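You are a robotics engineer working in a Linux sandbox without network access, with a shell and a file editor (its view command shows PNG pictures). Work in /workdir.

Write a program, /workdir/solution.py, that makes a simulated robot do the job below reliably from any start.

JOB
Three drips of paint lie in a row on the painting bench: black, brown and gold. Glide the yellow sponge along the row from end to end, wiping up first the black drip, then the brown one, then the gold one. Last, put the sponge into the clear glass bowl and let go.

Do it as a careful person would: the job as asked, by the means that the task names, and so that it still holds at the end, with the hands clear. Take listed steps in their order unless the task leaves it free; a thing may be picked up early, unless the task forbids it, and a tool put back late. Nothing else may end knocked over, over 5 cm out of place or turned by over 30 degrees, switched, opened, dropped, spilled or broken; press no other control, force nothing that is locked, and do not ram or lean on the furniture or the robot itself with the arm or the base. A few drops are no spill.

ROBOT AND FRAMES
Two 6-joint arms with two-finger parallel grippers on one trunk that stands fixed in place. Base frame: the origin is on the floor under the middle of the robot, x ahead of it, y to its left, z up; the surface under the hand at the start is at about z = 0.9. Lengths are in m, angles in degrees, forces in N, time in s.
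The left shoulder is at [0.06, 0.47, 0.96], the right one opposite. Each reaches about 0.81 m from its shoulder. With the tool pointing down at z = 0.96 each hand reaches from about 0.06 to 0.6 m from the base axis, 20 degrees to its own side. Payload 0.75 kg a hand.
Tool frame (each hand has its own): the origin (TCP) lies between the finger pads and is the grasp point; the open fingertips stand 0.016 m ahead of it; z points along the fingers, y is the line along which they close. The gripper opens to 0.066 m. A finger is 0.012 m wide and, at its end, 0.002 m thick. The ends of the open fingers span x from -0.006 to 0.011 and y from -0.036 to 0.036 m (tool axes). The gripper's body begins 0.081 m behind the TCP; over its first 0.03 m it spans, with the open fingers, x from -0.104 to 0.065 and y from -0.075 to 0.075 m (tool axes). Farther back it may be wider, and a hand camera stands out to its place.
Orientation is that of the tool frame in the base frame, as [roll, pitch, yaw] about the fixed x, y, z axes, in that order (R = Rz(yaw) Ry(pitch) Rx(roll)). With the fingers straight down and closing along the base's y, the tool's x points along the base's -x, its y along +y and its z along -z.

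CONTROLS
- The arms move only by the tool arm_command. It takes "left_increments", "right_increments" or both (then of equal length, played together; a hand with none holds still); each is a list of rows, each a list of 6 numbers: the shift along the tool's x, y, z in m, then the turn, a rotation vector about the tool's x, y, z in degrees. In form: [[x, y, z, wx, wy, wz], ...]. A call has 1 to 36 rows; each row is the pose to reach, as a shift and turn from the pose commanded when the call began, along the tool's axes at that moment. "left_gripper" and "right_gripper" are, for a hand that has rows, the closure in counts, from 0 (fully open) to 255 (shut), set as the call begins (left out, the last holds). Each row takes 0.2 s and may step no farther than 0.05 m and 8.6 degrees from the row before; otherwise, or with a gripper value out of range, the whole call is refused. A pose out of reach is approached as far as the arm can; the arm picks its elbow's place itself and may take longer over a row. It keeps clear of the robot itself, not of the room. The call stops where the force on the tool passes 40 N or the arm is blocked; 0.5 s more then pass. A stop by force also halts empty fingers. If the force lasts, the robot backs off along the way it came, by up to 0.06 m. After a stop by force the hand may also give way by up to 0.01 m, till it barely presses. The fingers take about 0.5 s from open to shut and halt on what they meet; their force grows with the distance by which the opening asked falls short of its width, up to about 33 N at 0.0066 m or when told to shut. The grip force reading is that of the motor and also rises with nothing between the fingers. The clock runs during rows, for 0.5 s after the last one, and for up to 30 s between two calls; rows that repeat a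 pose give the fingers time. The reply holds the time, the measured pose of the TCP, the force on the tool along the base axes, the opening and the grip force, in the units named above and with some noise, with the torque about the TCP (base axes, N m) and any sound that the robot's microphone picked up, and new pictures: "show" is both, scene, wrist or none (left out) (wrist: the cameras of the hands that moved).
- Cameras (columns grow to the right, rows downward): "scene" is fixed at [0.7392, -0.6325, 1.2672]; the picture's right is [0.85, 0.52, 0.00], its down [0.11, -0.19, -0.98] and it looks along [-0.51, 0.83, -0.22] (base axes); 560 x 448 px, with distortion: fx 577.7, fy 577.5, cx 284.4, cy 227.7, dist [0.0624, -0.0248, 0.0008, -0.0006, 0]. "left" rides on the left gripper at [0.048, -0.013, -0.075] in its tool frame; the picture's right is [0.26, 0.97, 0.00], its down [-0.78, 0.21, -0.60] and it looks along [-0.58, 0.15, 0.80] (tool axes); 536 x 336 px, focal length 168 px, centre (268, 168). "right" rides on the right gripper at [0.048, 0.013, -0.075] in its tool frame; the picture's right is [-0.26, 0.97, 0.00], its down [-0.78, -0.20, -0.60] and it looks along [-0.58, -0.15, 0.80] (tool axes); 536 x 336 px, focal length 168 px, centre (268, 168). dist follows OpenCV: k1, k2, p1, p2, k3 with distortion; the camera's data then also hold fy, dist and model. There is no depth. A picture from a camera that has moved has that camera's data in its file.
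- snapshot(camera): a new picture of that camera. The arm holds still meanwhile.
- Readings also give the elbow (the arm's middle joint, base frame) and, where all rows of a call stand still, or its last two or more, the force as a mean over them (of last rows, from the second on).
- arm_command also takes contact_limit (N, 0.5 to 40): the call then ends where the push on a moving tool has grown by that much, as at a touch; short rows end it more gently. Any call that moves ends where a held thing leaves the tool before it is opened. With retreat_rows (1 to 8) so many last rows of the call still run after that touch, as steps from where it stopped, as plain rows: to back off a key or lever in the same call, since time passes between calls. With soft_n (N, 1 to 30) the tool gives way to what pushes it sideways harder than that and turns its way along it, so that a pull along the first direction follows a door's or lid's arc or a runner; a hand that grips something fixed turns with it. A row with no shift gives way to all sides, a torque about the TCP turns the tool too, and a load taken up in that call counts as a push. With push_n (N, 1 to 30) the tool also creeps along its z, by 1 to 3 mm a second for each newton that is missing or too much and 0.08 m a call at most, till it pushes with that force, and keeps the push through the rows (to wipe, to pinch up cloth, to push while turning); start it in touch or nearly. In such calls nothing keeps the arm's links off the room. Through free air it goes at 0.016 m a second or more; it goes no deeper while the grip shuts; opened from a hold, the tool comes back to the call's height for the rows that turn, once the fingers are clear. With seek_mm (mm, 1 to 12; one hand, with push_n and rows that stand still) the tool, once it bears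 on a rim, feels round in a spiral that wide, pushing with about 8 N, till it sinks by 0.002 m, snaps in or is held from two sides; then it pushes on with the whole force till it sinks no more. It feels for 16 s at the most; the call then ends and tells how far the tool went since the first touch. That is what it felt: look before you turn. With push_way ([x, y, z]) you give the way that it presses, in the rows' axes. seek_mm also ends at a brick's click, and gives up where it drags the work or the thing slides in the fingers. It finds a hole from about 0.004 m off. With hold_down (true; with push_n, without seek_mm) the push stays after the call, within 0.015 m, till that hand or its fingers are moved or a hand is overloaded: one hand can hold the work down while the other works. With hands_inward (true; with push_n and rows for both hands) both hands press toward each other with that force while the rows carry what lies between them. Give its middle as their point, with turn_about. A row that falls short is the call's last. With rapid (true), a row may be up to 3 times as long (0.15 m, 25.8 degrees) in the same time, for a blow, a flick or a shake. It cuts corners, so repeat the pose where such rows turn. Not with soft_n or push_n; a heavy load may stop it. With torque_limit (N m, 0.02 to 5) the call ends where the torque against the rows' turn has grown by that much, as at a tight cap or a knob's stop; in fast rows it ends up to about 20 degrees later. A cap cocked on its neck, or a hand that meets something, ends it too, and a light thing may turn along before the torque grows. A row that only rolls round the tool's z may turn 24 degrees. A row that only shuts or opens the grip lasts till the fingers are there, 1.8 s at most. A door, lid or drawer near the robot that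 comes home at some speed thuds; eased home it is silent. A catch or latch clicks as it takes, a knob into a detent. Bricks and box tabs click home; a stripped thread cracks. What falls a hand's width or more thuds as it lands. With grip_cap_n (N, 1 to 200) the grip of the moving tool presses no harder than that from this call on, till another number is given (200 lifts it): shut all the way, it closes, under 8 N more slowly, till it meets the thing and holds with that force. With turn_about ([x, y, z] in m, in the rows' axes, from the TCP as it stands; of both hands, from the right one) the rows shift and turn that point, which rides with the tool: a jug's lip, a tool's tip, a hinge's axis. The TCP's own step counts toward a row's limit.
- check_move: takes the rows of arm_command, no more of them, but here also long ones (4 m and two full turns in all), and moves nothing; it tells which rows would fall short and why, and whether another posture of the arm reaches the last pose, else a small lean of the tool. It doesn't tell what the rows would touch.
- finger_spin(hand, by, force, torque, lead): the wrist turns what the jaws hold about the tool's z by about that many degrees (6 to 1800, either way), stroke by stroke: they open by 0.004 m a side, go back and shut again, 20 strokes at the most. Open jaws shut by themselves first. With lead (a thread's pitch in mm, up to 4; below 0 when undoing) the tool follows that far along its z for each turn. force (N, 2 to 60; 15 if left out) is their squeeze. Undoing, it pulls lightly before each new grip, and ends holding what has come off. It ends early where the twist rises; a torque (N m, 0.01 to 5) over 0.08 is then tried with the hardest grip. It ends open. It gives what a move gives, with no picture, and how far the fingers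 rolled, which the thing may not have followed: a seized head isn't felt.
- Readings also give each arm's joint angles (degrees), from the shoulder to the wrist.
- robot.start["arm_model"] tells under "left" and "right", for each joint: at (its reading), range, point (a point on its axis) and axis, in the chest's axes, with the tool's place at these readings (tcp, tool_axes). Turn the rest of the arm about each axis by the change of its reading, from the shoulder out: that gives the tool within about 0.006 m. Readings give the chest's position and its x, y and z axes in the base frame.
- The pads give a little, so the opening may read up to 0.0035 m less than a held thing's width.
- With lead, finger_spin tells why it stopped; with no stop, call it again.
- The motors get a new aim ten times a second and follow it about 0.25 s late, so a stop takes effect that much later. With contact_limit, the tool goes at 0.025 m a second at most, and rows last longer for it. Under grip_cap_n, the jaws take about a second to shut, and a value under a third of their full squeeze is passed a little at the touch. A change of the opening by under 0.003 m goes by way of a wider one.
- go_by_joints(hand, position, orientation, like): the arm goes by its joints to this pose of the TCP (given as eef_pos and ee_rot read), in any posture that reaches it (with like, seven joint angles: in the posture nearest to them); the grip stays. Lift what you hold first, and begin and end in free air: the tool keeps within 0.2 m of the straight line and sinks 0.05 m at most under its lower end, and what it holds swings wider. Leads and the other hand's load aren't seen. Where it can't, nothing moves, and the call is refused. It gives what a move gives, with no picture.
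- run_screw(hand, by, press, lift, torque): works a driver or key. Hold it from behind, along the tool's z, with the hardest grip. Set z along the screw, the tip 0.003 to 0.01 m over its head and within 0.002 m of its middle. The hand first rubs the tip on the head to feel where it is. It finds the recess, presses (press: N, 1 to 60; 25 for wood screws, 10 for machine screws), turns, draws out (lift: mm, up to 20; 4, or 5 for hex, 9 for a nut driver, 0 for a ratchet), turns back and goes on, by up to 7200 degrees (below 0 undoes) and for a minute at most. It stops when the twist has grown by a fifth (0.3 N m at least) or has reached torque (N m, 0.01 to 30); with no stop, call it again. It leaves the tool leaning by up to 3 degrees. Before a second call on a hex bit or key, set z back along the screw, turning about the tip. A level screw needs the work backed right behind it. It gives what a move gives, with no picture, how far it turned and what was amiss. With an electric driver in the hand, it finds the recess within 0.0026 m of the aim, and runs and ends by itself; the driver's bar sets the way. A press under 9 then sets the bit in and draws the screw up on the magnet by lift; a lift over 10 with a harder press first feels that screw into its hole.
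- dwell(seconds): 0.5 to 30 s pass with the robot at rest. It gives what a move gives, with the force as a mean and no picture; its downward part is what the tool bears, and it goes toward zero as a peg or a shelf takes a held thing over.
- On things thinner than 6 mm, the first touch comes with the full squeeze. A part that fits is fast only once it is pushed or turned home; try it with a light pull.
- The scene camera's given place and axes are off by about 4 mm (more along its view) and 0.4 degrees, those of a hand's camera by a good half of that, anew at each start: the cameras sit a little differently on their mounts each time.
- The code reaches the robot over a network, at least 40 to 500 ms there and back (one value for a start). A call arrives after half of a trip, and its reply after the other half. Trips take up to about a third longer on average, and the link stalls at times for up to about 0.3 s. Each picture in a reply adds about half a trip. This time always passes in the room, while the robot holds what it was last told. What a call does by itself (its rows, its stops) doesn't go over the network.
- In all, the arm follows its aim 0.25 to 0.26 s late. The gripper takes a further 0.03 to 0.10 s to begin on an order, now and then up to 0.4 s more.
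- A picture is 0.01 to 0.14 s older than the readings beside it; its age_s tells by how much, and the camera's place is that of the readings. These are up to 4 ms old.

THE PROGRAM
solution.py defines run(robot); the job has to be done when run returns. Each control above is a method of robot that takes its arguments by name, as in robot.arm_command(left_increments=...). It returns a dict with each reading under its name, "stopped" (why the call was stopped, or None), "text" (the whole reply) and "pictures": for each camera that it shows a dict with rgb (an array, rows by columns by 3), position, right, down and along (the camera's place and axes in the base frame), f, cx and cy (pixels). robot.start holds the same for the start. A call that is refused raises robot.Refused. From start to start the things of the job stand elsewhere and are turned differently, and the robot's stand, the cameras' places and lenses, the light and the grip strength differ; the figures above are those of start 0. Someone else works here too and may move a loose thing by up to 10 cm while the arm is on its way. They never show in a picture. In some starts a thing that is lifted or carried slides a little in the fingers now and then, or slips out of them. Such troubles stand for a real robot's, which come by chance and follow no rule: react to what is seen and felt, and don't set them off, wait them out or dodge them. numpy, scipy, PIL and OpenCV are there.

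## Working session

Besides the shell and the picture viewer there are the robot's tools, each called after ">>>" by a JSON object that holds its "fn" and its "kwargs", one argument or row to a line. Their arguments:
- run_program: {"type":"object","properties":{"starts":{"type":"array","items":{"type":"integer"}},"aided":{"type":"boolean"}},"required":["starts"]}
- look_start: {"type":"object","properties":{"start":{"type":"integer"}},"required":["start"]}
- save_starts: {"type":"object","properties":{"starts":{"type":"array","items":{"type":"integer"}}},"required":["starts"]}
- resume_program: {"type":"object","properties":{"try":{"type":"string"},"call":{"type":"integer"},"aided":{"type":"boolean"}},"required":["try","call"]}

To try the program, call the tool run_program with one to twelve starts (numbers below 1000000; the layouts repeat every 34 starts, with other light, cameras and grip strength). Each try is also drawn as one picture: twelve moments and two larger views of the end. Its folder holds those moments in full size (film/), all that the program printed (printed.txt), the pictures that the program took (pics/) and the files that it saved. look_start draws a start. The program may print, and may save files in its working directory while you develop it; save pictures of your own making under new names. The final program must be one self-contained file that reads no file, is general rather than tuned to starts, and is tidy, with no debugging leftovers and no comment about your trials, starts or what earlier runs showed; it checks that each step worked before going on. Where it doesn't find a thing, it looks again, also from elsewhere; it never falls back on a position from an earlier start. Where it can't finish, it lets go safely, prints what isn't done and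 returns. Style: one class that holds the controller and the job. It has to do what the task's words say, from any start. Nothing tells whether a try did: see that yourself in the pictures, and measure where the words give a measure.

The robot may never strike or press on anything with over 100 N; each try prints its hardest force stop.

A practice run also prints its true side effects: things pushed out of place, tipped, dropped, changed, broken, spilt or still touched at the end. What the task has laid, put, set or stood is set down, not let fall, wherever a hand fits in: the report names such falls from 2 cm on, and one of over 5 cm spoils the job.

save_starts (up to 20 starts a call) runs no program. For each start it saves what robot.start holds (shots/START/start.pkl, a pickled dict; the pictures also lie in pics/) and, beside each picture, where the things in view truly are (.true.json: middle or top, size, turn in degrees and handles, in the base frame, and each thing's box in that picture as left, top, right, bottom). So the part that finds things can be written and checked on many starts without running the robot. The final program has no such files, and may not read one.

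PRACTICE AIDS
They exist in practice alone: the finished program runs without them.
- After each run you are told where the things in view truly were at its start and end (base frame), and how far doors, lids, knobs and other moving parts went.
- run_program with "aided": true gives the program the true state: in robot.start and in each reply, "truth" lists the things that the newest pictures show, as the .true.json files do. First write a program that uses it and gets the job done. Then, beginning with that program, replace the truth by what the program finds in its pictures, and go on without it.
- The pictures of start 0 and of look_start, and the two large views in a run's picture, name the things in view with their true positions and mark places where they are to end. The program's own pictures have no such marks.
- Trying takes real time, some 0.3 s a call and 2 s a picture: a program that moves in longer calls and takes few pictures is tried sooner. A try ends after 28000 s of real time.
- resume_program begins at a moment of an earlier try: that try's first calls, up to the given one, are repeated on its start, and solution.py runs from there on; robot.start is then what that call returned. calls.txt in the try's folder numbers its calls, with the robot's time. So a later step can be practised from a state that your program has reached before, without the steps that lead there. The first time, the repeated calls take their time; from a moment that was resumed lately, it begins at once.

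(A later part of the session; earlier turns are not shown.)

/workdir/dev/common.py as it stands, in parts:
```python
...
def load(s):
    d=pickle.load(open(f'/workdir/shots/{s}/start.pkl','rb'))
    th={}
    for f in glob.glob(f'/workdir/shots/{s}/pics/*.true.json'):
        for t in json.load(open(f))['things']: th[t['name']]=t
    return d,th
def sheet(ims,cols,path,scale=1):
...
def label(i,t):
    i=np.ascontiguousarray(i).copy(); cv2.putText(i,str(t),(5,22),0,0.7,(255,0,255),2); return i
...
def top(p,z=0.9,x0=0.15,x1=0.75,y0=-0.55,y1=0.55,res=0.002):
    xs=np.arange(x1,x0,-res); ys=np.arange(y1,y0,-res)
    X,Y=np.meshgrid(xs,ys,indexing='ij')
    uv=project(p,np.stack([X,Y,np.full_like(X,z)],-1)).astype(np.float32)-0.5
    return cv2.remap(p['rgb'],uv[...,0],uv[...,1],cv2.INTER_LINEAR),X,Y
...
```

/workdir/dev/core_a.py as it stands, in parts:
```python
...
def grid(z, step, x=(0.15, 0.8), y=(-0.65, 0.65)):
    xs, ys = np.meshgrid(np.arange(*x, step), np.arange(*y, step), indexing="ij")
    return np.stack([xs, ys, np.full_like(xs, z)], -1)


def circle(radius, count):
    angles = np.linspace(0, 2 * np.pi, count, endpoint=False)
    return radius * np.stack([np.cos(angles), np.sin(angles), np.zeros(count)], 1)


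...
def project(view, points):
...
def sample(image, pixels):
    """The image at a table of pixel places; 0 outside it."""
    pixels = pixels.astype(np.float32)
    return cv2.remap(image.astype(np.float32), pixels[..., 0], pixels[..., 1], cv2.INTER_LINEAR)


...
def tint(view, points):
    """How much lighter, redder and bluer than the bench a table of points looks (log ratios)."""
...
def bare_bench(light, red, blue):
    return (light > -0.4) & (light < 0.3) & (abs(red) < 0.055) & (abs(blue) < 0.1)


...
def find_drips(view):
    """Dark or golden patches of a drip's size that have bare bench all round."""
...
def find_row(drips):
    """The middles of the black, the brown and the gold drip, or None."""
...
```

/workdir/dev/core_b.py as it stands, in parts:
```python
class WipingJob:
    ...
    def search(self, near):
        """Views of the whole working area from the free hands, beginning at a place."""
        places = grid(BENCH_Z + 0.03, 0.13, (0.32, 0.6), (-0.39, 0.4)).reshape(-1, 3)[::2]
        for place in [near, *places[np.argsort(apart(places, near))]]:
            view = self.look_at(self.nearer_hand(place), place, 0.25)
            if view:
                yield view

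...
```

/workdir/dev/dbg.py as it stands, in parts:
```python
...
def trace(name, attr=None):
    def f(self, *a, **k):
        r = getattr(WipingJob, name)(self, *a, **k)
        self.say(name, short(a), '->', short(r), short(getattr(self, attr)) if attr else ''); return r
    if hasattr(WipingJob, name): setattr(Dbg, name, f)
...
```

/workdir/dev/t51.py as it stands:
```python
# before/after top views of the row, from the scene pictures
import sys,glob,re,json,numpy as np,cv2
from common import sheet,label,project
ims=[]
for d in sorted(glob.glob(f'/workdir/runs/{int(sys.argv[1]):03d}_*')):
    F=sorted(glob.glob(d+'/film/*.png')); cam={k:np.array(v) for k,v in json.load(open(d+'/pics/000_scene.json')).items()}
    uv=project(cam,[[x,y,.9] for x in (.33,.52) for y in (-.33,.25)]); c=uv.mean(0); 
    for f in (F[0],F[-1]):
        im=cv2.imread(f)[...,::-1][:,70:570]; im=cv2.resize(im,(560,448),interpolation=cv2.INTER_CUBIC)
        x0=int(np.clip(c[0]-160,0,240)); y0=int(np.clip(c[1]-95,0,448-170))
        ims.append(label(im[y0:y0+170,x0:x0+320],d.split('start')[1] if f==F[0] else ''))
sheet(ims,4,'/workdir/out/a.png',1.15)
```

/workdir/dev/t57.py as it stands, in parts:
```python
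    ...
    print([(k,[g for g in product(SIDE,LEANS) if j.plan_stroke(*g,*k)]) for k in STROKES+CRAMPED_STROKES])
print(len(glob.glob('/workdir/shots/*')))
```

```bash
cd /workdir/dev; sed -n 260,460p core_a.py; cat common.py | head -60; ls ../shots | wc -l; cat ../runs/060_start675313/pics/006_right.json
```

```text
    def corners(values):
        centre, axes = pose(values)
        return project(view, centre + shape @ axes.T)

    def misfit(values, stiffness):
        level = np.r_[(values[2] - middle[2]) / height_slack, values[3:5] / tilt_slack]
        return np.r_[hull_distance(corners(values), edge), stiffness * level]

    def solve(values, stiffness, rounds):
        return least_squares(misfit, values, loss="soft_l1", f_scale=0.3 * stiffness ** 0.5, max_nfev=rounds,
                             x_scale=[0.001, 0.001, 0.001, 0.02, 0.02, 1], args=(stiffness,))

    rough = min((solve(guess, 30, 15) for guess in guesses), key=lambda fit: fit.cost)
    fit = solve(rough.x, 1, 40)
    centre, axes = pose(fit.x)
    hull = cv2.convexHull(np.rint(corners(fit.x)).astype(np.int32))
    in_sight = (cv2.fillConvexPoly(np.zeros(mask.shape, np.uint8), hull, 1) > 0) & ~hidden
    top = centre + (grid(0.5, 0.1, (-0.45, 0.5), (-0.45, 0.5)) * size) @ axes.T
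    error = np.abs(fit.fun).mean() / (0.4 + 0.004 * np.sqrt(mask.sum()))
    if (error > 1 or sample(~hidden, project(view, top)).mean() < 0.45 or mask[in_sight].sum() <= 0.8 * in_sight.sum()
            or axes[2, 2] < 0.7 or not -0.035 < centre[2] - middle[2] < 0.09):
        return None
    return Record(centre=centre, axes=axes, size=size, error=error)


def cut_outs(rgb, green, yellow, dark):
    """(blob, what hides it) for the largest green and yellow blobs, also less any redder paint that joins them."""
    redness = ndimage.gaussian_filter(rgb[..., 0] / (rgb[..., 1] + 1.0), 0.7)
    for blob in blobs(ndimage.binary_closing(green | yellow, np.ones((3, 3))), 200)[:4]:
        yield blob, dark
        if (blob & yellow).any():
            paint = ndimage.binary_erosion(blob & (redness > 1.08 * np.median(redness[blob & yellow])), iterations=2)
            paint = ndimage.binary_dilation(paint, iterations=7)
            yield from ((rest, dark | paint) for rest in blobs(blob & ~paint, 200)[:1] if paint.any())


def find_sponge(view, expected=None):
    """The sponge's middle, axes (length, width, up) and size as it lies, or None."""
    green, yellow, dark = colour_masks(view["rgb"])
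    fits = [fit_sponge(view, blob, dark, SPONGE_FLAT, SCOURER, expected) for blob in blobs(green, 120)[:4]]
    if not any(fits):
        fits = [fit_sponge(view, blob, hidden, size, size[2] - 0.001, expected)
                for blob, hidden in cut_outs(view["rgb"], green, yellow, dark)
                for size in (SPONGE_FLAT, SPONGE_ON_EDGE)]
        fits = [fit for fit in fits if fit and (expected and apart(fit.centre, expected.centre) < 0.03
                                                or stands_on_bench(view, fit.centre))]
    return min(filter(None, fits), key=lambda fit: fit.error, default=None)


def slide_along(view, centre, axes, size):
    """How far along its length a pinched sponge lies from this pose, judged by its two ends."""
    green, yellow, dark = colour_masks(view["rgb"])
    top = grid(size[2] / 2, 0.001, (-0.085, 0.085), (-0.3 * size[1], 0.3 * size[1]))
    pixels = project(view, centre + top @ axes.T)
    covered = top[sample(green | yellow, pixels).mean(1) > np.maximum(sample(~dark, pixels).mean(1), 0.3) / 2, 0, 0]
    if len(covered) < 50 or np.ptp(covered) > 1.3 * size[0]:
        return 0.0
    # The near end lies right under the camera, so it tells more than the far one.
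    return np.average([covered[0] + size[0] / 2, covered[-1] - size[0] / 2], weights=[3, 1])


def rides_along(first, second):
    """Whether the sponge has kept its place in the picture between two views from a moving hand."""
    masks = [blobs(np.any(colour_masks(view["rgb"])[:2], 0), 3000)[:1] for view in (first, second)]
    return all(map(len, masks)) and np.all(masks, 0).sum() > 0.9 * np.any(masks, 0).sum()


def find_drips(view):
    """Dark or golden patches of a drip's size that have bare bench all round."""
    step = 0.002
    places = grid(BENCH_Z, step)
    light, red, blue = tint(view, places)
    marked = ndimage.binary_opening(ndimage.binary_closing(~bare_bench(light, red, blue), iterations=2), iterations=2)
    drips = []
    for blob in blobs(marked, 0.0008 / step ** 2):
        narrow, wide = 4 * np.sqrt(np.linalg.eigvalsh(np.cov(places[blob][:, :2].T)))
        golden = np.percentile(blue[blob], 30) < -0.25
        if narrow > 0.03 and wide < 0.075 and (golden or np.percentile(light[blob], 30) < -0.5):
            drips.append(Record(centre=places[blob].mean(0), golden=golden, red=np.median(red[blob])))
    return drips


def find_row(drips):
    """The middles of the black, the brown and the gold drip, or None."""
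    rows = []
    for black, brown, gold in permutations(drips, 3):
        crooked = apart(brown.centre, (black.centre + gold.centre) / 2)
        if (gold.golden and not black.golden and not brown.golden and brown.red > black.red - 0.05
                and crooked < 0.025 and 0.1 < apart(black.centre, gold.centre) < 0.3):
            rows.append((crooked, np.array([black.centre, brown.centre, gold.centre])))
    return min(rows, key=lambda row: row[0])[1] if rows else None


def find_specks(view, row):
    """What is left of the drips: the offsets, from the nearest drip's middle, of dark or golden specks."""
    places = grid(BENCH_Z, 0.002)
    light, red, blue = tint(view, places)
    painted, off_row = (light < -0.45) | (blue < -0.25), apart(places[..., None, :], row).min(-1) > 0.042
    specks = [places[blob].mean(0) for blob in blobs(~bare_bench(light, red, blue), 4)
              if painted[blob].sum() >= 4 and not off_row[blob].any()]
    return [speck - row[apart(row, speck).argmin()] for speck in specks]


def ridge_map(view):
    """Per pixel the curvature (xx, xy, yy) of the blue channel, and whether the view is free."""
    blue = np.log(view["rgb"][..., 2].astype(np.float32) + 20)
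    curvature = [ndimage.gaussian_filter(blue, 1.2, order=order) for order in ((0, 2), (1, 1), (2, 0))]
    free = ~np.any(colour_masks(view["rgb"]), 0) if "on_hand" in view else np.ones(blue.shape, bool)
    return np.dstack(curvature + [ndimage.binary_erosion(free, iterations=4)]).astype(np.float32)


def ridge(samples, tangents):
    """From -1 to 1: how clearly a thin bright line runs along the tangents."""
    x, y = np.moveaxis(unit(tangents), -1, 0)
    xx, xy, yy, free = np.moveaxis(samples, -1, 0)
    across = xx * y * y - 2 * xy * x * y + yy * x * x
    return free * np.tanh(-120 * (across + 0.5 * abs(xx + yy - across)))


def find_rims(view, x=(0.2, 0.72), y=(-0.58, 0.32)):
    """Thin bright rings like the bowl's rim with their middle in this area, clearest first.

    A ring's centre is reckoned from the rim's size, its place from the rim's height.
    """
    step, border, ridges = 0.002, 38, ridge_map(view)
    scales = np.linspace(0.88, 1.12, 9) if "on_hand" in view else (0.97, 1, 1.03)
    places = grid(RIM_Z, step, *(np.array([x, y]) + [-border * step, border * step]))
    pixels = project(view, places).astype(np.float32)
    samples, (along_x, along_y) = sample(ridges, pixels), np.gradient(pixels, axis=(0, 1))
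    votes = np.zeros((len(scales), *places.shape[:2]), np.float32)
    for out in circle(1, 48)[:24, :2].astype(np.float32):
        lines = cv2.dilate(ridge(samples, along_y * out[0] - along_x * out[1]), np.ones((2, 2)))
        lines -= 0.4 * samples[..., 3]
        for layer, scale in zip(votes, scales):
            shift = np.rint(scale * RIM_RADIUS / step * out).astype(int)
            layer += np.roll(lines, shift, (0, 1)) + np.roll(lines, -shift, (0, 1))
    votes, places = votes[:, border:-border, border:-border], places[border:-border, border:-border]
    nudges = np.array(list(product(range(-2, 3), repeat=3)))
    rims = []
    for _ in range(8):
        layer, row, column = np.unravel_index(votes.argmax(), votes.shape)
        votes[:, apart(places, places[row, column]) < min(0.015, np.ptp(x) / 8)] = -np.inf
        sight = (places[row, column] - view["position"]) / scales[layer]
        centre = view["position"] + sight
        for size in (1, 0.4):
            centres = centre + size * nudges @ np.array([[0.001, 0, 0], [0, 0.001, 0], 0.008 * sight])
            ring = project(view, centres[:, None] + circle(RIM_RADIUS, 96))
            on_ring = sample(ridges, ring)
            support = ridge(on_ring, np.roll(ring, 1, 1) - np.roll(ring, -1, 1)).mean(1)
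            best = support.argmax()
            centre, seen = centres[best], on_ring[best, :, 3].mean()
        rims.append(Record(centre=centre, place=on_plane(view, project(view, centre), RIM_Z)[0],
                           support=support[best], clarity=support[best] / max(seen, 0.01)))
    return sorted(rims, key=lambda rim: -rim.support)


def find_bowls(view):
    """The middles of what may be the bowl's rim, clearest first: rings under which the bench shows, greyed."""
    bowls = []
    for rim in find_rims(view):
        if rim.support < 0.5 or rim.clarity < (0.75 if "on_hand" in view else 0.6):
            continue
        foot = grid(BENCH_Z + 0.015, 0.008, (-0.028, 0.03), (-0.028, 0.03)) + rim.place * [1, 1, 0]
        light, red, blue = (np.median(part) for part in tint(view, foot))
        if -0.45 < light < 0.05 and -0.115 < red < -0.012 and -0.03 < blue < 0.04 and stands_on_bench(view, rim.place):
            bowls.append(rim.place)
    return bowls
import pickle, json, glob, numpy as np, cv2
def load(s):
    d=pickle.load(open(f'/workdir/shots/{s}/start.pkl','rb'))
    th={}
    for f in glob.glob(f'/workdir/shots/{s}/pics/*.true.json'):
        for t in json.load(open(f))['things']: th[t['name']]=t
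    return d,th
def sheet(ims,cols,path,scale=1):
    h=max(i.shape[0] for i in ims); w=max(i.shape[1] for i in ims)
    rows=(len(ims)+cols-1)//cols
    S=np.zeros((rows*h,cols*w,3),np.uint8)
    for k,i in enumerate(ims):
        if i.ndim==2: i=np.dstack([i]*3)
        S[k//cols*h:k//cols*h+i.shape[0],k%cols*w:k%cols*w+i.shape[1]]=i
    if scale!=1: S=cv2.resize(S,None,fx=scale,fy=scale,interpolation=cv2.INTER_AREA if scale<1 else cv2.INTER_CUBIC)
    cv2.imwrite(path,S[...,::-1])
def label(i,t):
    i=np.ascontiguousarray(i).copy(); cv2.putText(i,str(t),(5,22),0,0.7,(255,0,255),2); return i
def project(p,P):
    P=np.asarray(P,float); d=P-p['position']
    z=d@p['along']; x=d@p['right']/z; y=d@p['down']/z
    if 'dist' in p:
        k1,k2,p1,p2,k3=p['dist']; r2=x*x+y*y; g=1+k1*r2+k2*r2*r2+k3*r2**3
        x,y=x*g+2*p1*x*y+p2*(r2+2*x*x), y*g+p1*(r2+2*y*y)+2*p2*x*y
        z=np.where(r2>1.2,-1,z)
    u=p['f']*x+p['cx']; v=p.get('fy',p['f'])*y+p['cy']
    u=np.where(z>0,u,-1e4); v=np.where(z>0,v,-1e4)
    return np.stack([u,v],-1)
def top(p,z=0.9,x0=0.15,x1=0.75,y0=-0.55,y1=0.55,res=0.002):
    xs=np.arange(x1,x0,-res); ys=np.arange(y1,y0,-res)
    X,Y=np.meshgrid(xs,ys,indexing='ij')
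    uv=project(p,np.stack([X,Y,np.full_like(X,z)],-1)).astype(np.float32)-0.5
    return cv2.remap(p['rgb'],uv[...,0],uv[...,1],cv2.INTER_LINEAR),X,Y
import functools
@functools.cache
def runlog(r):
    n,_,st=str(r).partition('/')
    f=glob.glob(f'/workdir/runs/{int(n):03d}_start{st or "*"}/log.pkl')[0]
    return pickle.load(open(f,'rb'))
def pics(r,skip=1):
    return [(i,c,p,o) for i,(n,o) in enumerate(runlog(r)) if i>=skip for c,p in o.get('pictures',{}).items()]
241
{"position": [0.324, -0.284, 1.2674], "right": [-0.0233, 0.9966, 0.0789], "down": [0.5606, -0.0524, 0.8263], "along": [0.8277, 0.0635, -0.5575], "f": 168.4, "cx": 268.0, "cy": 168.0, "age_s": 0.04}
```

```bash
cd /workdir/dev; cat > t66.py <<'EOF'
import sys,glob,json,numpy as np,cv2
import core_a as A
from common import sheet,label
d=sys.argv[1]; ims=[]
cells=A.grid(.9,.01)
for f in sorted(glob.glob(d+'/pics/*.png'))[:int(sys.argv[2])]:
    j=f[:-4]+'.json'
    try: v={k:np.array(x) for k,x in json.load(open(j)).items()}
    except Exception: continue
    if 'position' not in v or v['position'][2]<1.1: continue
    v['rgb']=cv2.imread(f)[...,::-1].copy()
    b=A.bare_bench(*A.tint(v,cells))
    im=v['rgb'].copy()
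    for u in A.project(v,cells)[b]: cv2.circle(im,tuple(int(x) for x in u),1,(0,0,255),-1)
    ims.append(label(cv2.resize(im,(536,336)),f.split('/')[-1]))
    print(f,[ (round(float(x),2),int(n)) for x,n in zip(cells[::4,0,0],b[::4].sum(1))])
sheet(ims,2,'/workdir/out/a.png',1.1)
EOF
python3 t66.py ../runs/060_start675313 8
```

```text
../runs/060_start675313/pics/000_left.png [(0.15, 5), (0.19, 4), (0.23, 22), (0.27, 40), (0.31, 33), (0.35, 6), (0.39, 19), (0.43, 0), (0.47, 1), (0.51, 0), (0.55, 1), (0.59, 1), (0.63, 4), (0.67, 0), (0.71, 1), (0.75, 0), (0.79, 3)]
../runs/060_start675313/pics/000_right.png [(0.15, 1), (0.19, 9), (0.23, 19), (0.27, 37), (0.31, 55), (0.35, 42), (0.39, 42), (0.43, 23), (0.47, 5), (0.51, 3), (0.55, 4), (0.59, 5), (0.63, 10), (0.67, 9), (0.71, 6), (0.75, 6), (0.79, 3)]
../runs/060_start675313/pics/000_scene.png [(0.15, 0), (0.19, 0), (0.23, 53), (0.27, 64), (0.31, 54), (0.35, 59), (0.39, 66), (0.43, 74), (0.47, 76), (0.51, 76), (0.55, 62), (0.59, 74), (0.63, 77), (0.67, 61), (0.71, 51), (0.75, 31), (0.79, 31)]
../runs/060_start675313/pics/006_right.png [(0.15, 0), (0.19, 0), (0.23, 0), (0.27, 0), (0.31, 0), (0.35, 0), (0.39, 0), (0.43, 56), (0.47, 64), (0.51, 71), (0.55, 66), (0.59, 62), (0.63, 37), (0.67, 21), (0.71, 19), (0.75, 18), (0.79, 15)]
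../runs/060_start675313/pics/033_scene.png [(0.15, 0), (0.19, 0), (0.23, 48), (0.27, 48), (0.31, 63), (0.35, 68), (0.39, 71), (0.43, 59), (0.47, 59), (0.51, 61), (0.55, 46), (0.59, 46), (0.63, 65), (0.67, 40), (0.71, 45), (0.75, 32), (0.79, 31)]
```

View /workdir/out/a.png

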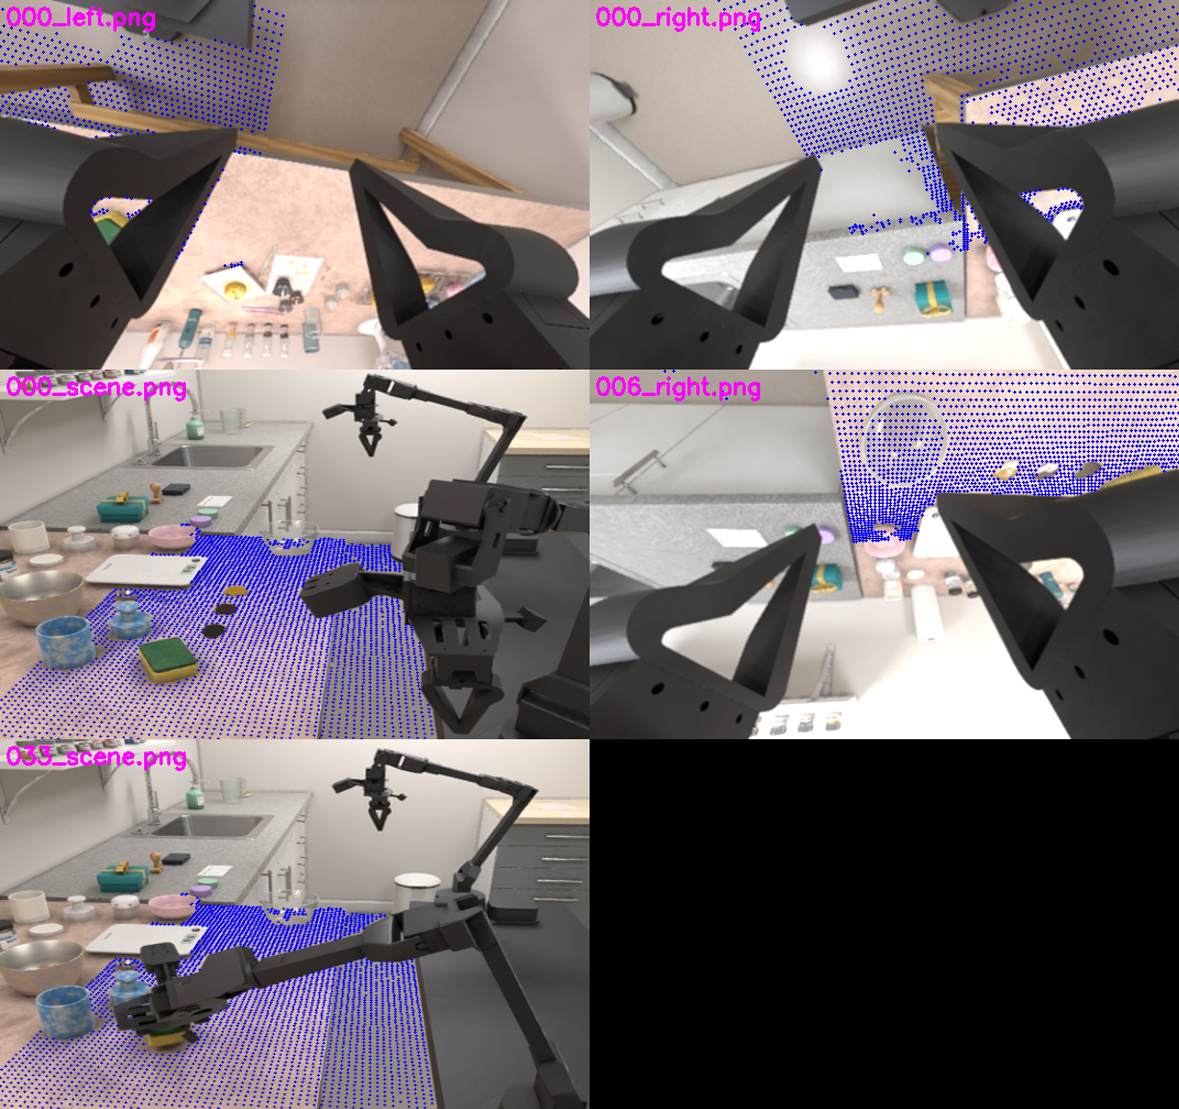

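```bash
cd /workdir/dev; cat > t67.py <<'EOF'
import sys,numpy as np,cv2
import core_a as A
from common import *
ims=[]
for s in range(34):
    d,th=load(s); v=d['pictures']['scene']
    im,X,Y=top(v,x0=0.1,x1=0.7,y0=-0.55,y1=0.55,res=0.005)
    im=im.copy()
    for x in (.2,.3,.4): im[int((0.7-x)/0.005),::6]=(0,0,255)
    ims.append(label(im,s))
sheet(ims,6,'/workdir/out/a.png',1.15)
EOF
python3 t67.py; ls ../shots | sort -n | tr '\n' ' ' | cut -c1-1500
```

```text
0 1 2 3 4 5 6 7 8 9 10 11 12 13 14 15 16 17 18 19 20 21 22 23 24 25 26 27 28 29 30 31 32 33 34 35 36 37 38 39 40 41 42 43 44 45 46 47 48 49 50 51 52 53 54 55 56 57 58 59 60 61 62 63 64 65 66 67 68 69 70 71 72 73 74 75 76 77 78 79 100 101 102 103 104 105 106 107 108 109 110 111 112 113 114 115 116 117 118 119 120 121 122 123 124 125 126 127 128 129 130 131 132 133 134 135 136 137 138 139 140 141 142 143 144 145 146 147 148 149 150 151 152 153 154 155 156 157 158 159 160 161 162 163 164 165 166 167 168 169 170 171 172 173 174 175 176 177 178 179 180 181 182 183 184 185 186 187 188 189 190 191 192 193 194 195 196 197 198 199 188182 500000 500001 500002 500003 500004 500005 500006 500007 500008 500009 500010 500011 500012 500013 500014 500015 500016 500017 500018 500019 500020 500021 500022 500023 500024 500025 500026 500027 500028 500029 500030 500031 500032 500033 500034 500035 500036 500037 500038 500039 500040 500041 500042 500043 500044 500045 500046 500047 500048 500049 500050 500051 500052 500053 500054 500055 500056 500057 500058 500059 
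```

View /workdir/out/a.png

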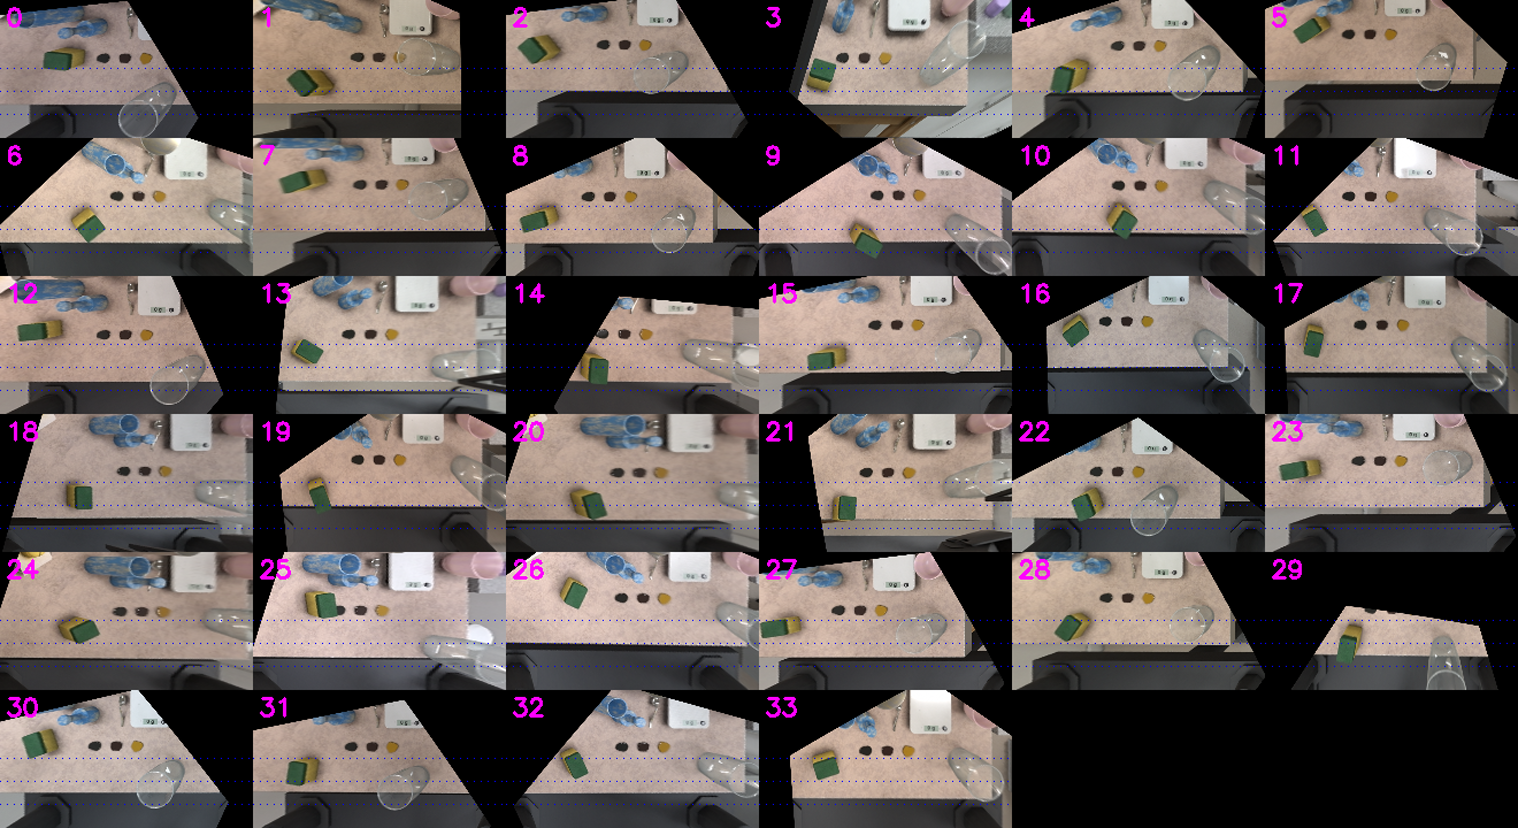

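```bash
cd /workdir/dev; cat > t68.py <<'EOF'
# gather every saved view, with the row of its layout and the bench edge
import sys,glob,json,re,pickle,numpy as np,cv2
import core_a as A
from common import *
from multiprocessing import Pool
def one(s):
    d,th=load(s); v=d['pictures']['scene']
    return s,A.find_row(A.find_drips(v))
if __name__=='__main__':
    with Pool(4) as p: R=p.map(one,list(range(80)))
    rows={}
    for s,r in R:
        if r is not None: rows.setdefault(s%34,[]).append(r)
    rows={k:np.median(v,0) for k,v in rows.items()}
    print({k:(round(float(v[1,0]),3),round(float(v[1,1]),2)) for k,v in sorted(rows.items())})
    pickle.dump(rows,open('layout_rows.pkl','wb'))
EOF
python3 t68.py; nproc
cat > t69.py <<'EOF'
import glob,re,pickle,numpy as np
rows=pickle.load(open('layout_rows.pkl','rb')); H=[];Z=[]
for f in sorted(glob.glob('/workdir/runs/0[45]*/trace.txt')):
    s=int(re.search(r'start(\d+)',f).group(1)); r=rows[s%34]; edge=round((r[1,0]-0.2)/0.05)*0.05; z0=None
    for l in open(f):
        m=re.search(r'\. (.) \d+ (P?) ?\[([-\d., ]+)\]',l)
        if m: last=float(m.group(3).split(',')[2])
        elif '] pick' in l and 'True' in l: z0=last-0.015
        elif 'touch_down' in l and 'True' in l and z0: Z.append(round((last-z0)*1000))
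        elif 'plan_handover' in l:
            p=np.array(re.search(r'-> \(\[([^\]]*)\]',l).group(1).split(),float); H.append((round(p[0]-edge,3),round(p[1]-r[2,1],2)))
import collections
print(sorted(collections.Counter([(float(a),float(b)) for a,b in H]).items())); print(sorted(collections.Counter(Z).items()))
EOF
python3 t69.py
```

```text
{0: (0.45, 0.01), 1: (0.445, -0.0), 2: (0.507, 0.04), 3: (0.458, 0.09), 4: (0.503, 0.0), 5: (0.546, 0.1), 6: (0.45, -0.05), 7: (0.499, 0.0), 8: (0.448, 0.09), 9: (0.446, -0.06), 10: (0.498, -0.01), 11: (0.449, 0.1), 12: (0.454, 0.0), 13: (0.448, 0.05), 14: (0.457, 0.03), 15: (0.499, -0.05), 16: (0.507, 0.04), 17: (0.498, 0.04), 18: (0.45, -0.08), 19: (0.5, -0.0), 20: (0.45, -0.01), 21: (0.451, -0.01), 22: (0.449, 0.09), 23: (0.499, 0.05), 24: (0.443, -0.06), 25: (0.451, 0.11), 26: (0.506, -0.05), 27: (0.449, 0.11), 28: (0.503, 0.05), 30: (0.453, 0.05), 31: (0.457, 0.04), 32: (0.447, -0.05), 33: (0.438, -0.01)}
2Traceback (most recent call last):
  File "/workdir/dev/t69.py", line 4, in <module>
    s=int(re.search(r'start(\d+)',f).group(1)); r=rows[s%34]; edge=round((r[1,0]-0.2)/0.05)*0.05; z0=None
                                                  ~~~~^^^^^^
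KeyError: 29
```

>>> {"fn": "save_starts", "kwargs": {
  "starts": [675313]
}}

```text
shots/675313: start.pkl, pics/000_scene.true.json, pics/000_right.true.json, pics/000_left.true.json
```

```bash
cd /workdir/dev; python3 t51.py 60
```

```text
(no output)
```

View /workdir/out/a.png

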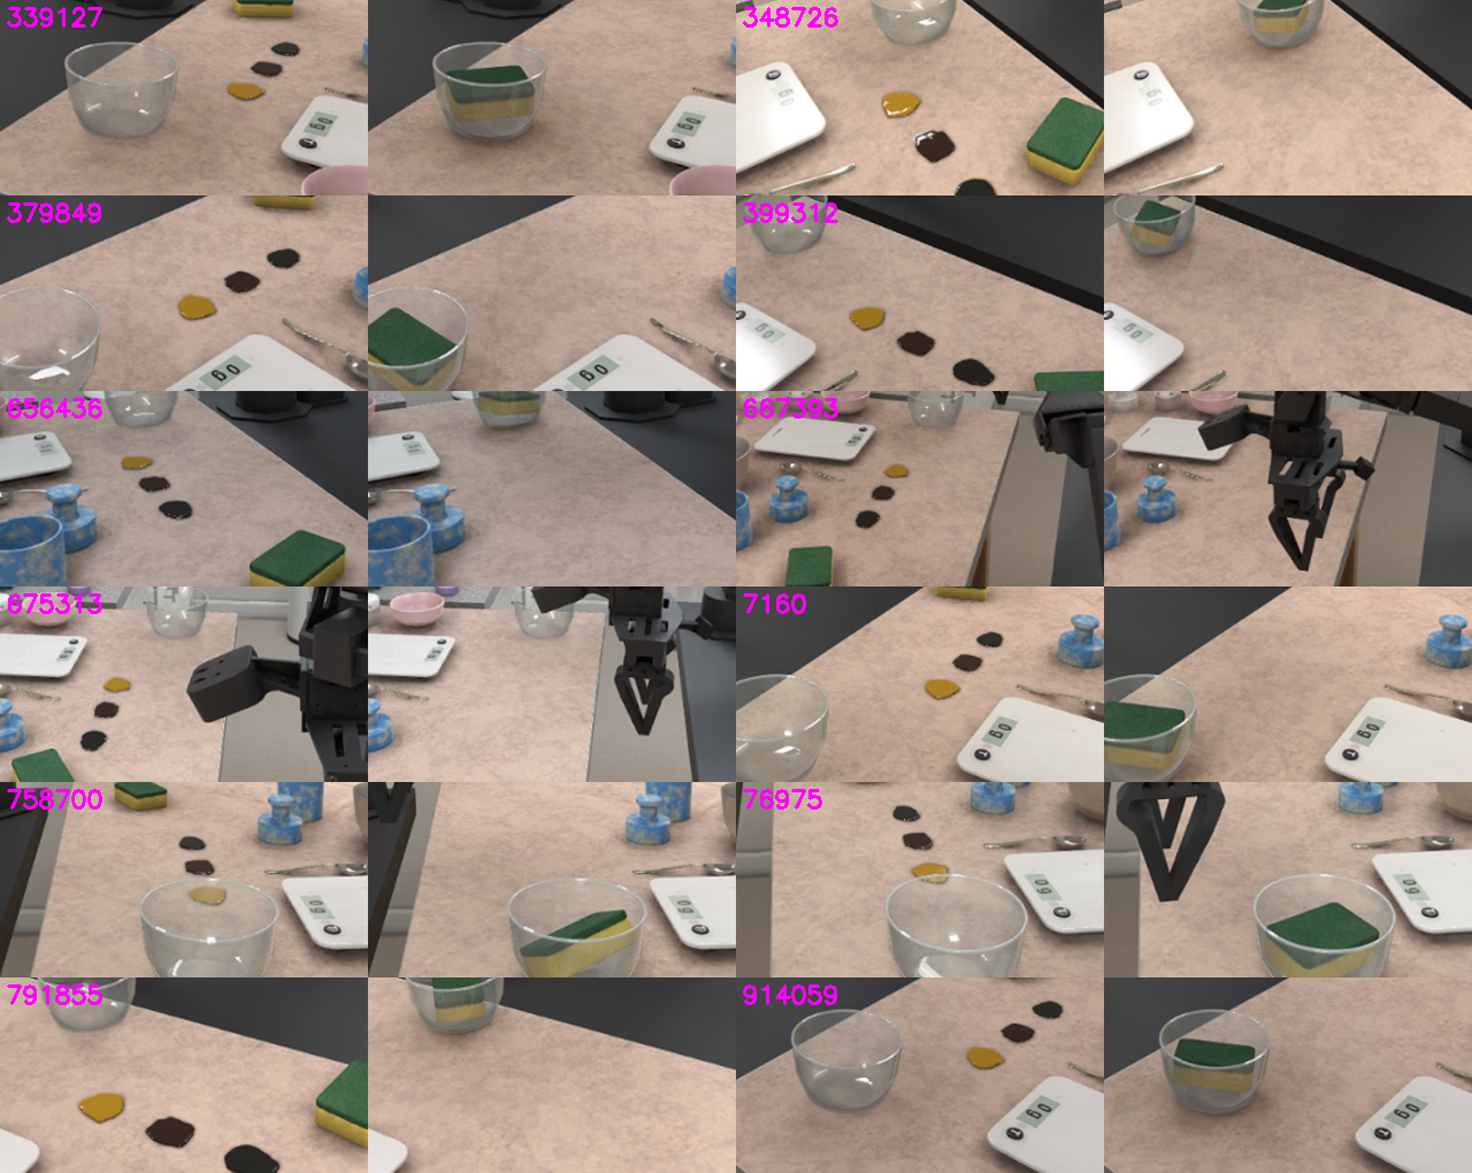

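```bash
cd /workdir/dev; python3 - <<'EOF'
import pickle,numpy as np, core_a as A
from common import *
rows=pickle.load(open('layout_rows.pkl','rb'))
for s in (131,165,199):
    r=A.find_row(A.find_drips(load(s)[0]['pictures']['scene'])); print(s,r)
    if r is not None: rows[29]=r
pickle.dump(rows,open('layout_rows.pkl','wb'))
EOF
python3 t69.py
```

```text
131 None
165 None
199 NoneTraceback (most recent call last):
  File "/workdir/dev/t69.py", line 4, in <module>
    s=int(re.search(r'start(\d+)',f).group(1)); r=rows[s%34]; edge=round((r[1,0]-0.2)/0.05)*0.05; z0=None
                                                  ~~~~^^^^^^
KeyError: 29
```

```bash
cd /workdir/dev; python3 - <<'EOF'
import pickle,numpy as np,glob,re
print([ (s,s%34) for s in (791855,675313,667393)])
for f in sorted(glob.glob('/workdir/runs/0[3-5]*/trace.txt')):
    s=int(re.search(r'start(\d+)',f).group(1))
    if s%34==29: print(s,[l for l in open(f) if 'locate_row' in l][:1])
from common import *
for s in (5,39,73,107,141,175,675313,29,63,131,500000,500001,500034,500035):
    d,th=load(s); print(s,s%34,d['pictures']['scene']['position'],th['sponge']['centre'] if 'sponge' in th else '',th.get('glass test bowl',{}).get('centre'))
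EOF
```

```text
[(791855, 29), (675313, 5), (667393, 7)]
63 ['[6 7.0] locate_row () -> None [[ 0.455  0.099  0.9  ] [ 0.455  0.008  0.9  ] [ 0.455 -0.08   0.9  ]]\n']
29 ['[16 23.4] locate_row () -> None [[ 0.454  0.088  0.9  ] [ 0.454 -0.005  0.9  ] [ 0.454 -0.095  0.9  ]]\n']
131 ['[14 21.4] locate_row () -> None [[ 0.452  0.091  0.9  ] [ 0.452 -0.001  0.9  ] [ 0.453 -0.092  0.9  ]]\n']
165 ['[14 17.9] locate_row () -> None [[ 0.453  0.087  0.9  ] [ 0.454 -0.005  0.9  ] [ 0.454 -0.095  0.9  ]]\n']
199 ['[14 20.4] locate_row () -> None [[ 0.453  0.087  0.9  ] [ 0.454 -0.005  0.9  ] [ 0.454 -0.095  0.9  ]]\n']
5 5 [ 0.9819 -0.5491  1.4329] [0.589, 0.321, 0.916] [0.471, -0.233, 0.94]
39 5 [1.0426 0.5832 1.3917] [0.589, 0.321, 0.916] [0.471, -0.233, 0.94]
73 5 [ 0.8676 -0.6969  1.2957] [0.589, 0.321, 0.916] [0.471, -0.233, 0.94]
107 5 [ 0.7307 -0.9027  1.2691] [0.589, 0.321, 0.916] [0.471, -0.233, 0.94]
141 5 [ 0.8216 -0.8076  1.4936] [0.589, 0.321, 0.916] [0.471, -0.233, 0.94]
175 5 [ 0.5166 -0.7701  1.4223] [0.589, 0.321, 0.916] [0.471, -0.233, 0.94]
675313 5 [0.3005 1.0887 1.4984] [0.589, 0.321, 0.916] [0.471, -0.233, 0.94]
29 29 [ 0.9886 -0.1697  1.2451] [0.331, 0.168, 0.916] [0.304, -0.222, 0.94]
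63 29 [0.7145 0.527  1.3068] [0.331, 0.168, 0.916] [0.304, -0.222, 0.94]
131 29 [ 0.9502 -0.2922  1.2753] [0.331, 0.168, 0.916] [0.304, -0.222, 0.94]
500000 30 [0.6355 1.1889 1.2822] [0.474, 0.342, 0.916] [0.349, -0.206, 0.94]
500001 31 [ 0.8544 -0.7196  1.2741] [0.353, 0.324, 0.916] [0.326, -0.168, 0.94]
500034 30 [0.8767 0.669  1.3017] [0.474, 0.342, 0.916] [0.349, -0.206, 0.94]
500035 31 [0.8671 0.5314 1.3724] [0.353, 0.324, 0.916] [0.326, -0.168, 0.94]
```

```bash
cd /workdir/dev; python3 - <<'EOF'
import pickle,numpy as np
rows=pickle.load(open('layout_rows.pkl','rb'))
rows[29]=np.array([[.454,.09,.9],[.454,0,.9],[.454,-.09,.9]])
pickle.dump(rows,open('layout_rows.pkl','wb'))
EOF
python3 t69.py
cat > t70.py <<'EOF'
# the bare map of every saved high view: how far it reaches past the bench's edge, and how much of the bench it covers
import sys,glob,json,re,pickle,numpy as np,cv2,importlib
import core_a as A
from common import *
from scipy import ndimage
rows=pickle.load(open('layout_rows.pkl','rb'))
def views():
    for d in sorted(glob.glob('/workdir/shots/*'))+sorted(glob.glob('/workdir/runs/0[456]*')):
        s=int(re.search(r'(\d+)$',d).group(1))
        for f in sorted(glob.glob(d+'/pics/*.png')):
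            try: v={k:np.array(x) for k,x in json.load(open(f[:-4]+'.json')).items()}
            except Exception: continue
            if v['position'][2]<1.1: continue
            if 'scene' not in f: v['on_hand']=True
            yield s,f,v
def get(f,v):
    return dict(v,rgb=cv2.imread(f)[...,::-1].copy())
V=list(views())
cells=A.grid(.9,.01)
def edge(s): return round((rows[s%34][1,0]-0.2)/0.05)*0.05
if __name__=='__main__':
    print(len(V),sum('on_hand' in v for _,_,v in V))
    out=[]
    for s,f,v in V:
        v=get(f,v); b=A.bare_bench(*A.tint(v,cells)); e=edge(s)
        out.append(('on_hand' in v,(b&(cells[...,0]<e-0.035)).sum()))
    o=np.array(out)
    for h in (0,1): print(h,[(t,int((o[o[:,0]==h,1]>t).sum())) for t in (-1,0,20,100,300)])
EOF
time python3 t70.py
```

```text
[((0.075, -0.08), 2), ((0.075, -0.07), 1), ((0.075, -0.04), 2), ((0.075, -0.03), 1), ((0.075, -0.01), 4), ((0.075, -0.0), 4), ((0.075, 0.02), 7), ((0.075, 0.05), 4), ((0.075, 0.06), 4), ((0.075, 0.07), 1), ((0.075, 0.08), 1), ((0.075, 0.09), 2), ((0.075, 0.1), 2), ((0.075, 0.12), 2), ((0.075, 0.15), 3), ((0.075, 0.16), 2), ((0.075, 0.17), 6), ((0.075, 0.27), 1), ((0.075, 0.28), 2), ((0.075, 0.29), 3), ((0.075, 0.31), 5), ((0.075, 0.32), 1), ((0.075, 0.34), 5), ((0.1, -0.1), 1), ((0.1, -0.09), 2), ((0.1, -0.08), 1), ((0.1, -0.07), 4), ((0.1, -0.06), 9), ((0.1, -0.05), 3), ((0.1, -0.04), 9), ((0.1, -0.03), 3), ((0.1, -0.01), 3), ((0.1, 0.01), 1), ((0.1, 0.02), 2), ((0.1, 0.06), 1), ((0.1, 0.07), 1), ((0.1, 0.19), 1), ((0.1, 0.27), 1), ((0.1, 0.29), 3), ((0.1, 0.31), 2), ((0.1, 0.35), 2), ((0.1, 0.37), 4), ((0.125, -0.11), 1), ((0.125, -0.09), 3), ((0.125, -0.07), 1), ((0.125, 0.29), 2), ((0.125, 0.37), 1), ((0.125, 0.41), 5), ((0.15, 0.28), 5), ((0.15, 0.32), 3), ((0.15, 0.34), 1), ((0.15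, 0.37), 1), ((0.225, 0.39), 5)]
[(-15, 1), (-13, 1), (-11, 1), (-9, 2), (-8, 1), (-7, 2), (-6, 1), (-5, 3), (-4, 1), (-2, 4), (-1, 2), (0, 2), (1, 2), (2, 1), (3, 5), (4, 3), (5, 2), (6, 5), (7, 5), (8, 6), (9, 4), (10, 8), (11, 10), (12, 10), (13, 15), (14, 23), (15, 36), (16, 38), (17, 18), (18, 7), (19, 9), (20, 4), (21, 7), (22, 4), (25, 1), (26, 1), (30, 1), (33, 1)]
1884 1167
0 [(-1, 717), (0, 105), (20, 60), (100, 23), (300, 7)]
1 [(-1, 1167), (0, 596), (20, 320), (100, 43), (300, 16)]
real	0m33.433s
user	0m29.322s
sys	0m3.024s
```

```bash
cd /workdir/dev; cat > t71.py <<'EOF'
from t70 import *
def bench_top(view,cells,row,thr,sig,grow):
    light=np.log(view["rgb"].astype(np.float32)+8)
    steps=ndimage.gaussian_gradient_magnitude(light[...,0],sig)>thr
    areas=cv2.connectedComponents((~ndimage.binary_dilation(steps,iterations=grow)).astype(np.uint8),connectivity=4)[1]
    px=np.rint(A.project(view,row[:,None]+A.circle(0.05,16))).reshape(1,-1,2)
    joined=np.isin(areas,A.sample(areas,px))&(areas>0)
    joined=ndimage.binary_dilation(ndimage.binary_fill_holes(joined),iterations=grow+2)
    return A.sample(joined,A.project(view,cells))>0.5
if __name__=='__main__':
    P=[(0.01,1.5,1),(0.015,1.5,1),(0.015,1.5,2),(0.02,1.5,2),(0.02,1.0,2),(0.03,1.0,2),(0.012,2,2)]
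    out=[]
    for s,f,v in V:
        v=get(f,v); b=A.bare_bench(*A.tint(v,cells)); e=edge(s); r=rows[s%34]
        strip=b&(cells[...,0]>e+0.015)&(cells[...,0]<e+0.14)&(abs(cells[...,1]-r[1,1])<0.15)
        o=['on_hand' in v,strip.sum()]
        for p in P:
            j=b&bench_top(v,cells,r,*p); o+=[(j&(cells[...,0]<e-0.035)).sum(),(j&strip).sum()]
        out.append(o)
    o=np.array(out); pickle.dump(o,open('t71.pkl','wb'))
    for k,p in enumerate(P):
        for h in (0,1):
            q=o[o[:,0]==h]; w=q[q[:,1]>150]; c=w[:,3+2*k]/w[:,1]
            print(p,h,'leak',[(t,int((q[:,2+2*k]>t).sum())) for t in (0,20,100)],'cover',len(w),[(t,int((c<t).sum())) for t in (.1,.5,.8,.95)])
EOF
time python3 t71.py
```

```text
(0.01, 1.5, 1) 0 leak [(0, 0), (20, 0), (100, 0)] cover 689 [(0.1, 7), (0.5, 37), (0.8, 182), (0.95, 404)]
(0.01, 1.5, 1) 1 leak [(0, 25), (20, 3), (100, 0)] cover 678 [(0.1, 78), (0.5, 114), (0.8, 183), (0.95, 484)]
(0.015, 1.5, 1) 0 leak [(0, 0), (20, 0), (100, 0)] cover 689 [(0.1, 2), (0.5, 5), (0.8, 53), (0.95, 252)]
(0.015, 1.5, 1) 1 leak [(0, 74), (20, 27), (100, 0)] cover 678 [(0.1, 39), (0.5, 39), (0.8, 43), (0.95, 133)]
(0.015, 1.5, 2) 0 leak [(0, 0), (20, 0), (100, 0)] cover 689 [(0.1, 4), (0.5, 9), (0.8, 75), (0.95, 283)]
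(0.015, 1.5, 2) 1 leak [(0, 63), (20, 18), (100, 0)] cover 678 [(0.1, 42), (0.5, 43), (0.8, 53), (0.95, 154)]
(0.02, 1.5, 2) 0 leak [(0, 0), (20, 0), (100, 0)] cover 689 [(0.1, 2), (0.5, 5), (0.8, 34), (0.95, 205)]
(0.02, 1.5, 2) 1 leak [(0, 80), (20, 30), (100, 2)] cover 678 [(0.1, 40), (0.5, 40), (0.8, 40), (0.95, 107)]
(0.02, 1.0, 2) 0 leak [(0, 0), (20, 0), (100, 0)] cover 689 [(0.1, 5), (0.5, 15), (0.8, 106), (0.95, 319)]
(0.02, 1.0, 2) 1 leak [(0, 30), (20, 7), (100, 0)] cover 678 [(0.1, 79), (0.5, 130), (0.8, 184), (0.95, 306)]
(0.03, 1.0, 2) 0 leak [(0, 2), (20, 2), (100, 0)] cover 689 [(0.1, 2), (0.5, 5), (0.8, 26), (0.95, 135)]
(0.03, 1.0, 2) 1 leak [(0, 73), (20, 25), (100, 0)] cover 678 [(0.1, 38), (0.5, 38), (0.8, 38), (0.95, 64)]
(0.012, 2, 2) 0 leak [(0, 0), (20, 0), (100, 0)] cover 689 [(0.1, 4), (0.5, 14), (0.8, 84), (0.95, 308)]
(0.012, 2, 2) 1 leak [(0, 59), (20, 15), (100, 0)] cover 678 [(0.1, 43), (0.5, 45), (0.8, 57), (0.95, 237)]
real	5m17.558s
user	5m9.233s
sys	0m15.751s
```

```bash
cd /workdir/dev; cat > t72.py <<'EOF'
from t71 import *
o=pickle.load(open('t71.pkl','rb')); k=2; p=(0.015,1.5,2)
idx=list(np.argsort(-o[:,2+2*k])[:6])
c=o[:,3+2*k]/np.maximum(o[:,1],1); c[(o[:,1]<150)|(o[:,0]==1)]=2; idx+=list(np.argsort(c)[:9])
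ims=[]
for i in idx:
    s,f,v=V[i]; v=get(f,v); b=A.bare_bench(*A.tint(v,cells))&bench_top(v,cells,rows[s%34],*p)
    im=v['rgb'].copy()
    for u,q in zip(A.project(v,cells)[b],cells[b]): cv2.circle(im,tuple(int(x) for x in u),1,(0,0,255) if q[0]>edge(s) else (255,0,0),-1)
    ims.append(label(cv2.resize(im,(536,336)),'/'.join(f.split('/')[-3::2])))
sheet(ims,3,'/workdir/out/a.png',0.85)
EOF
python3 t72.py
```

```text
(no output)
```

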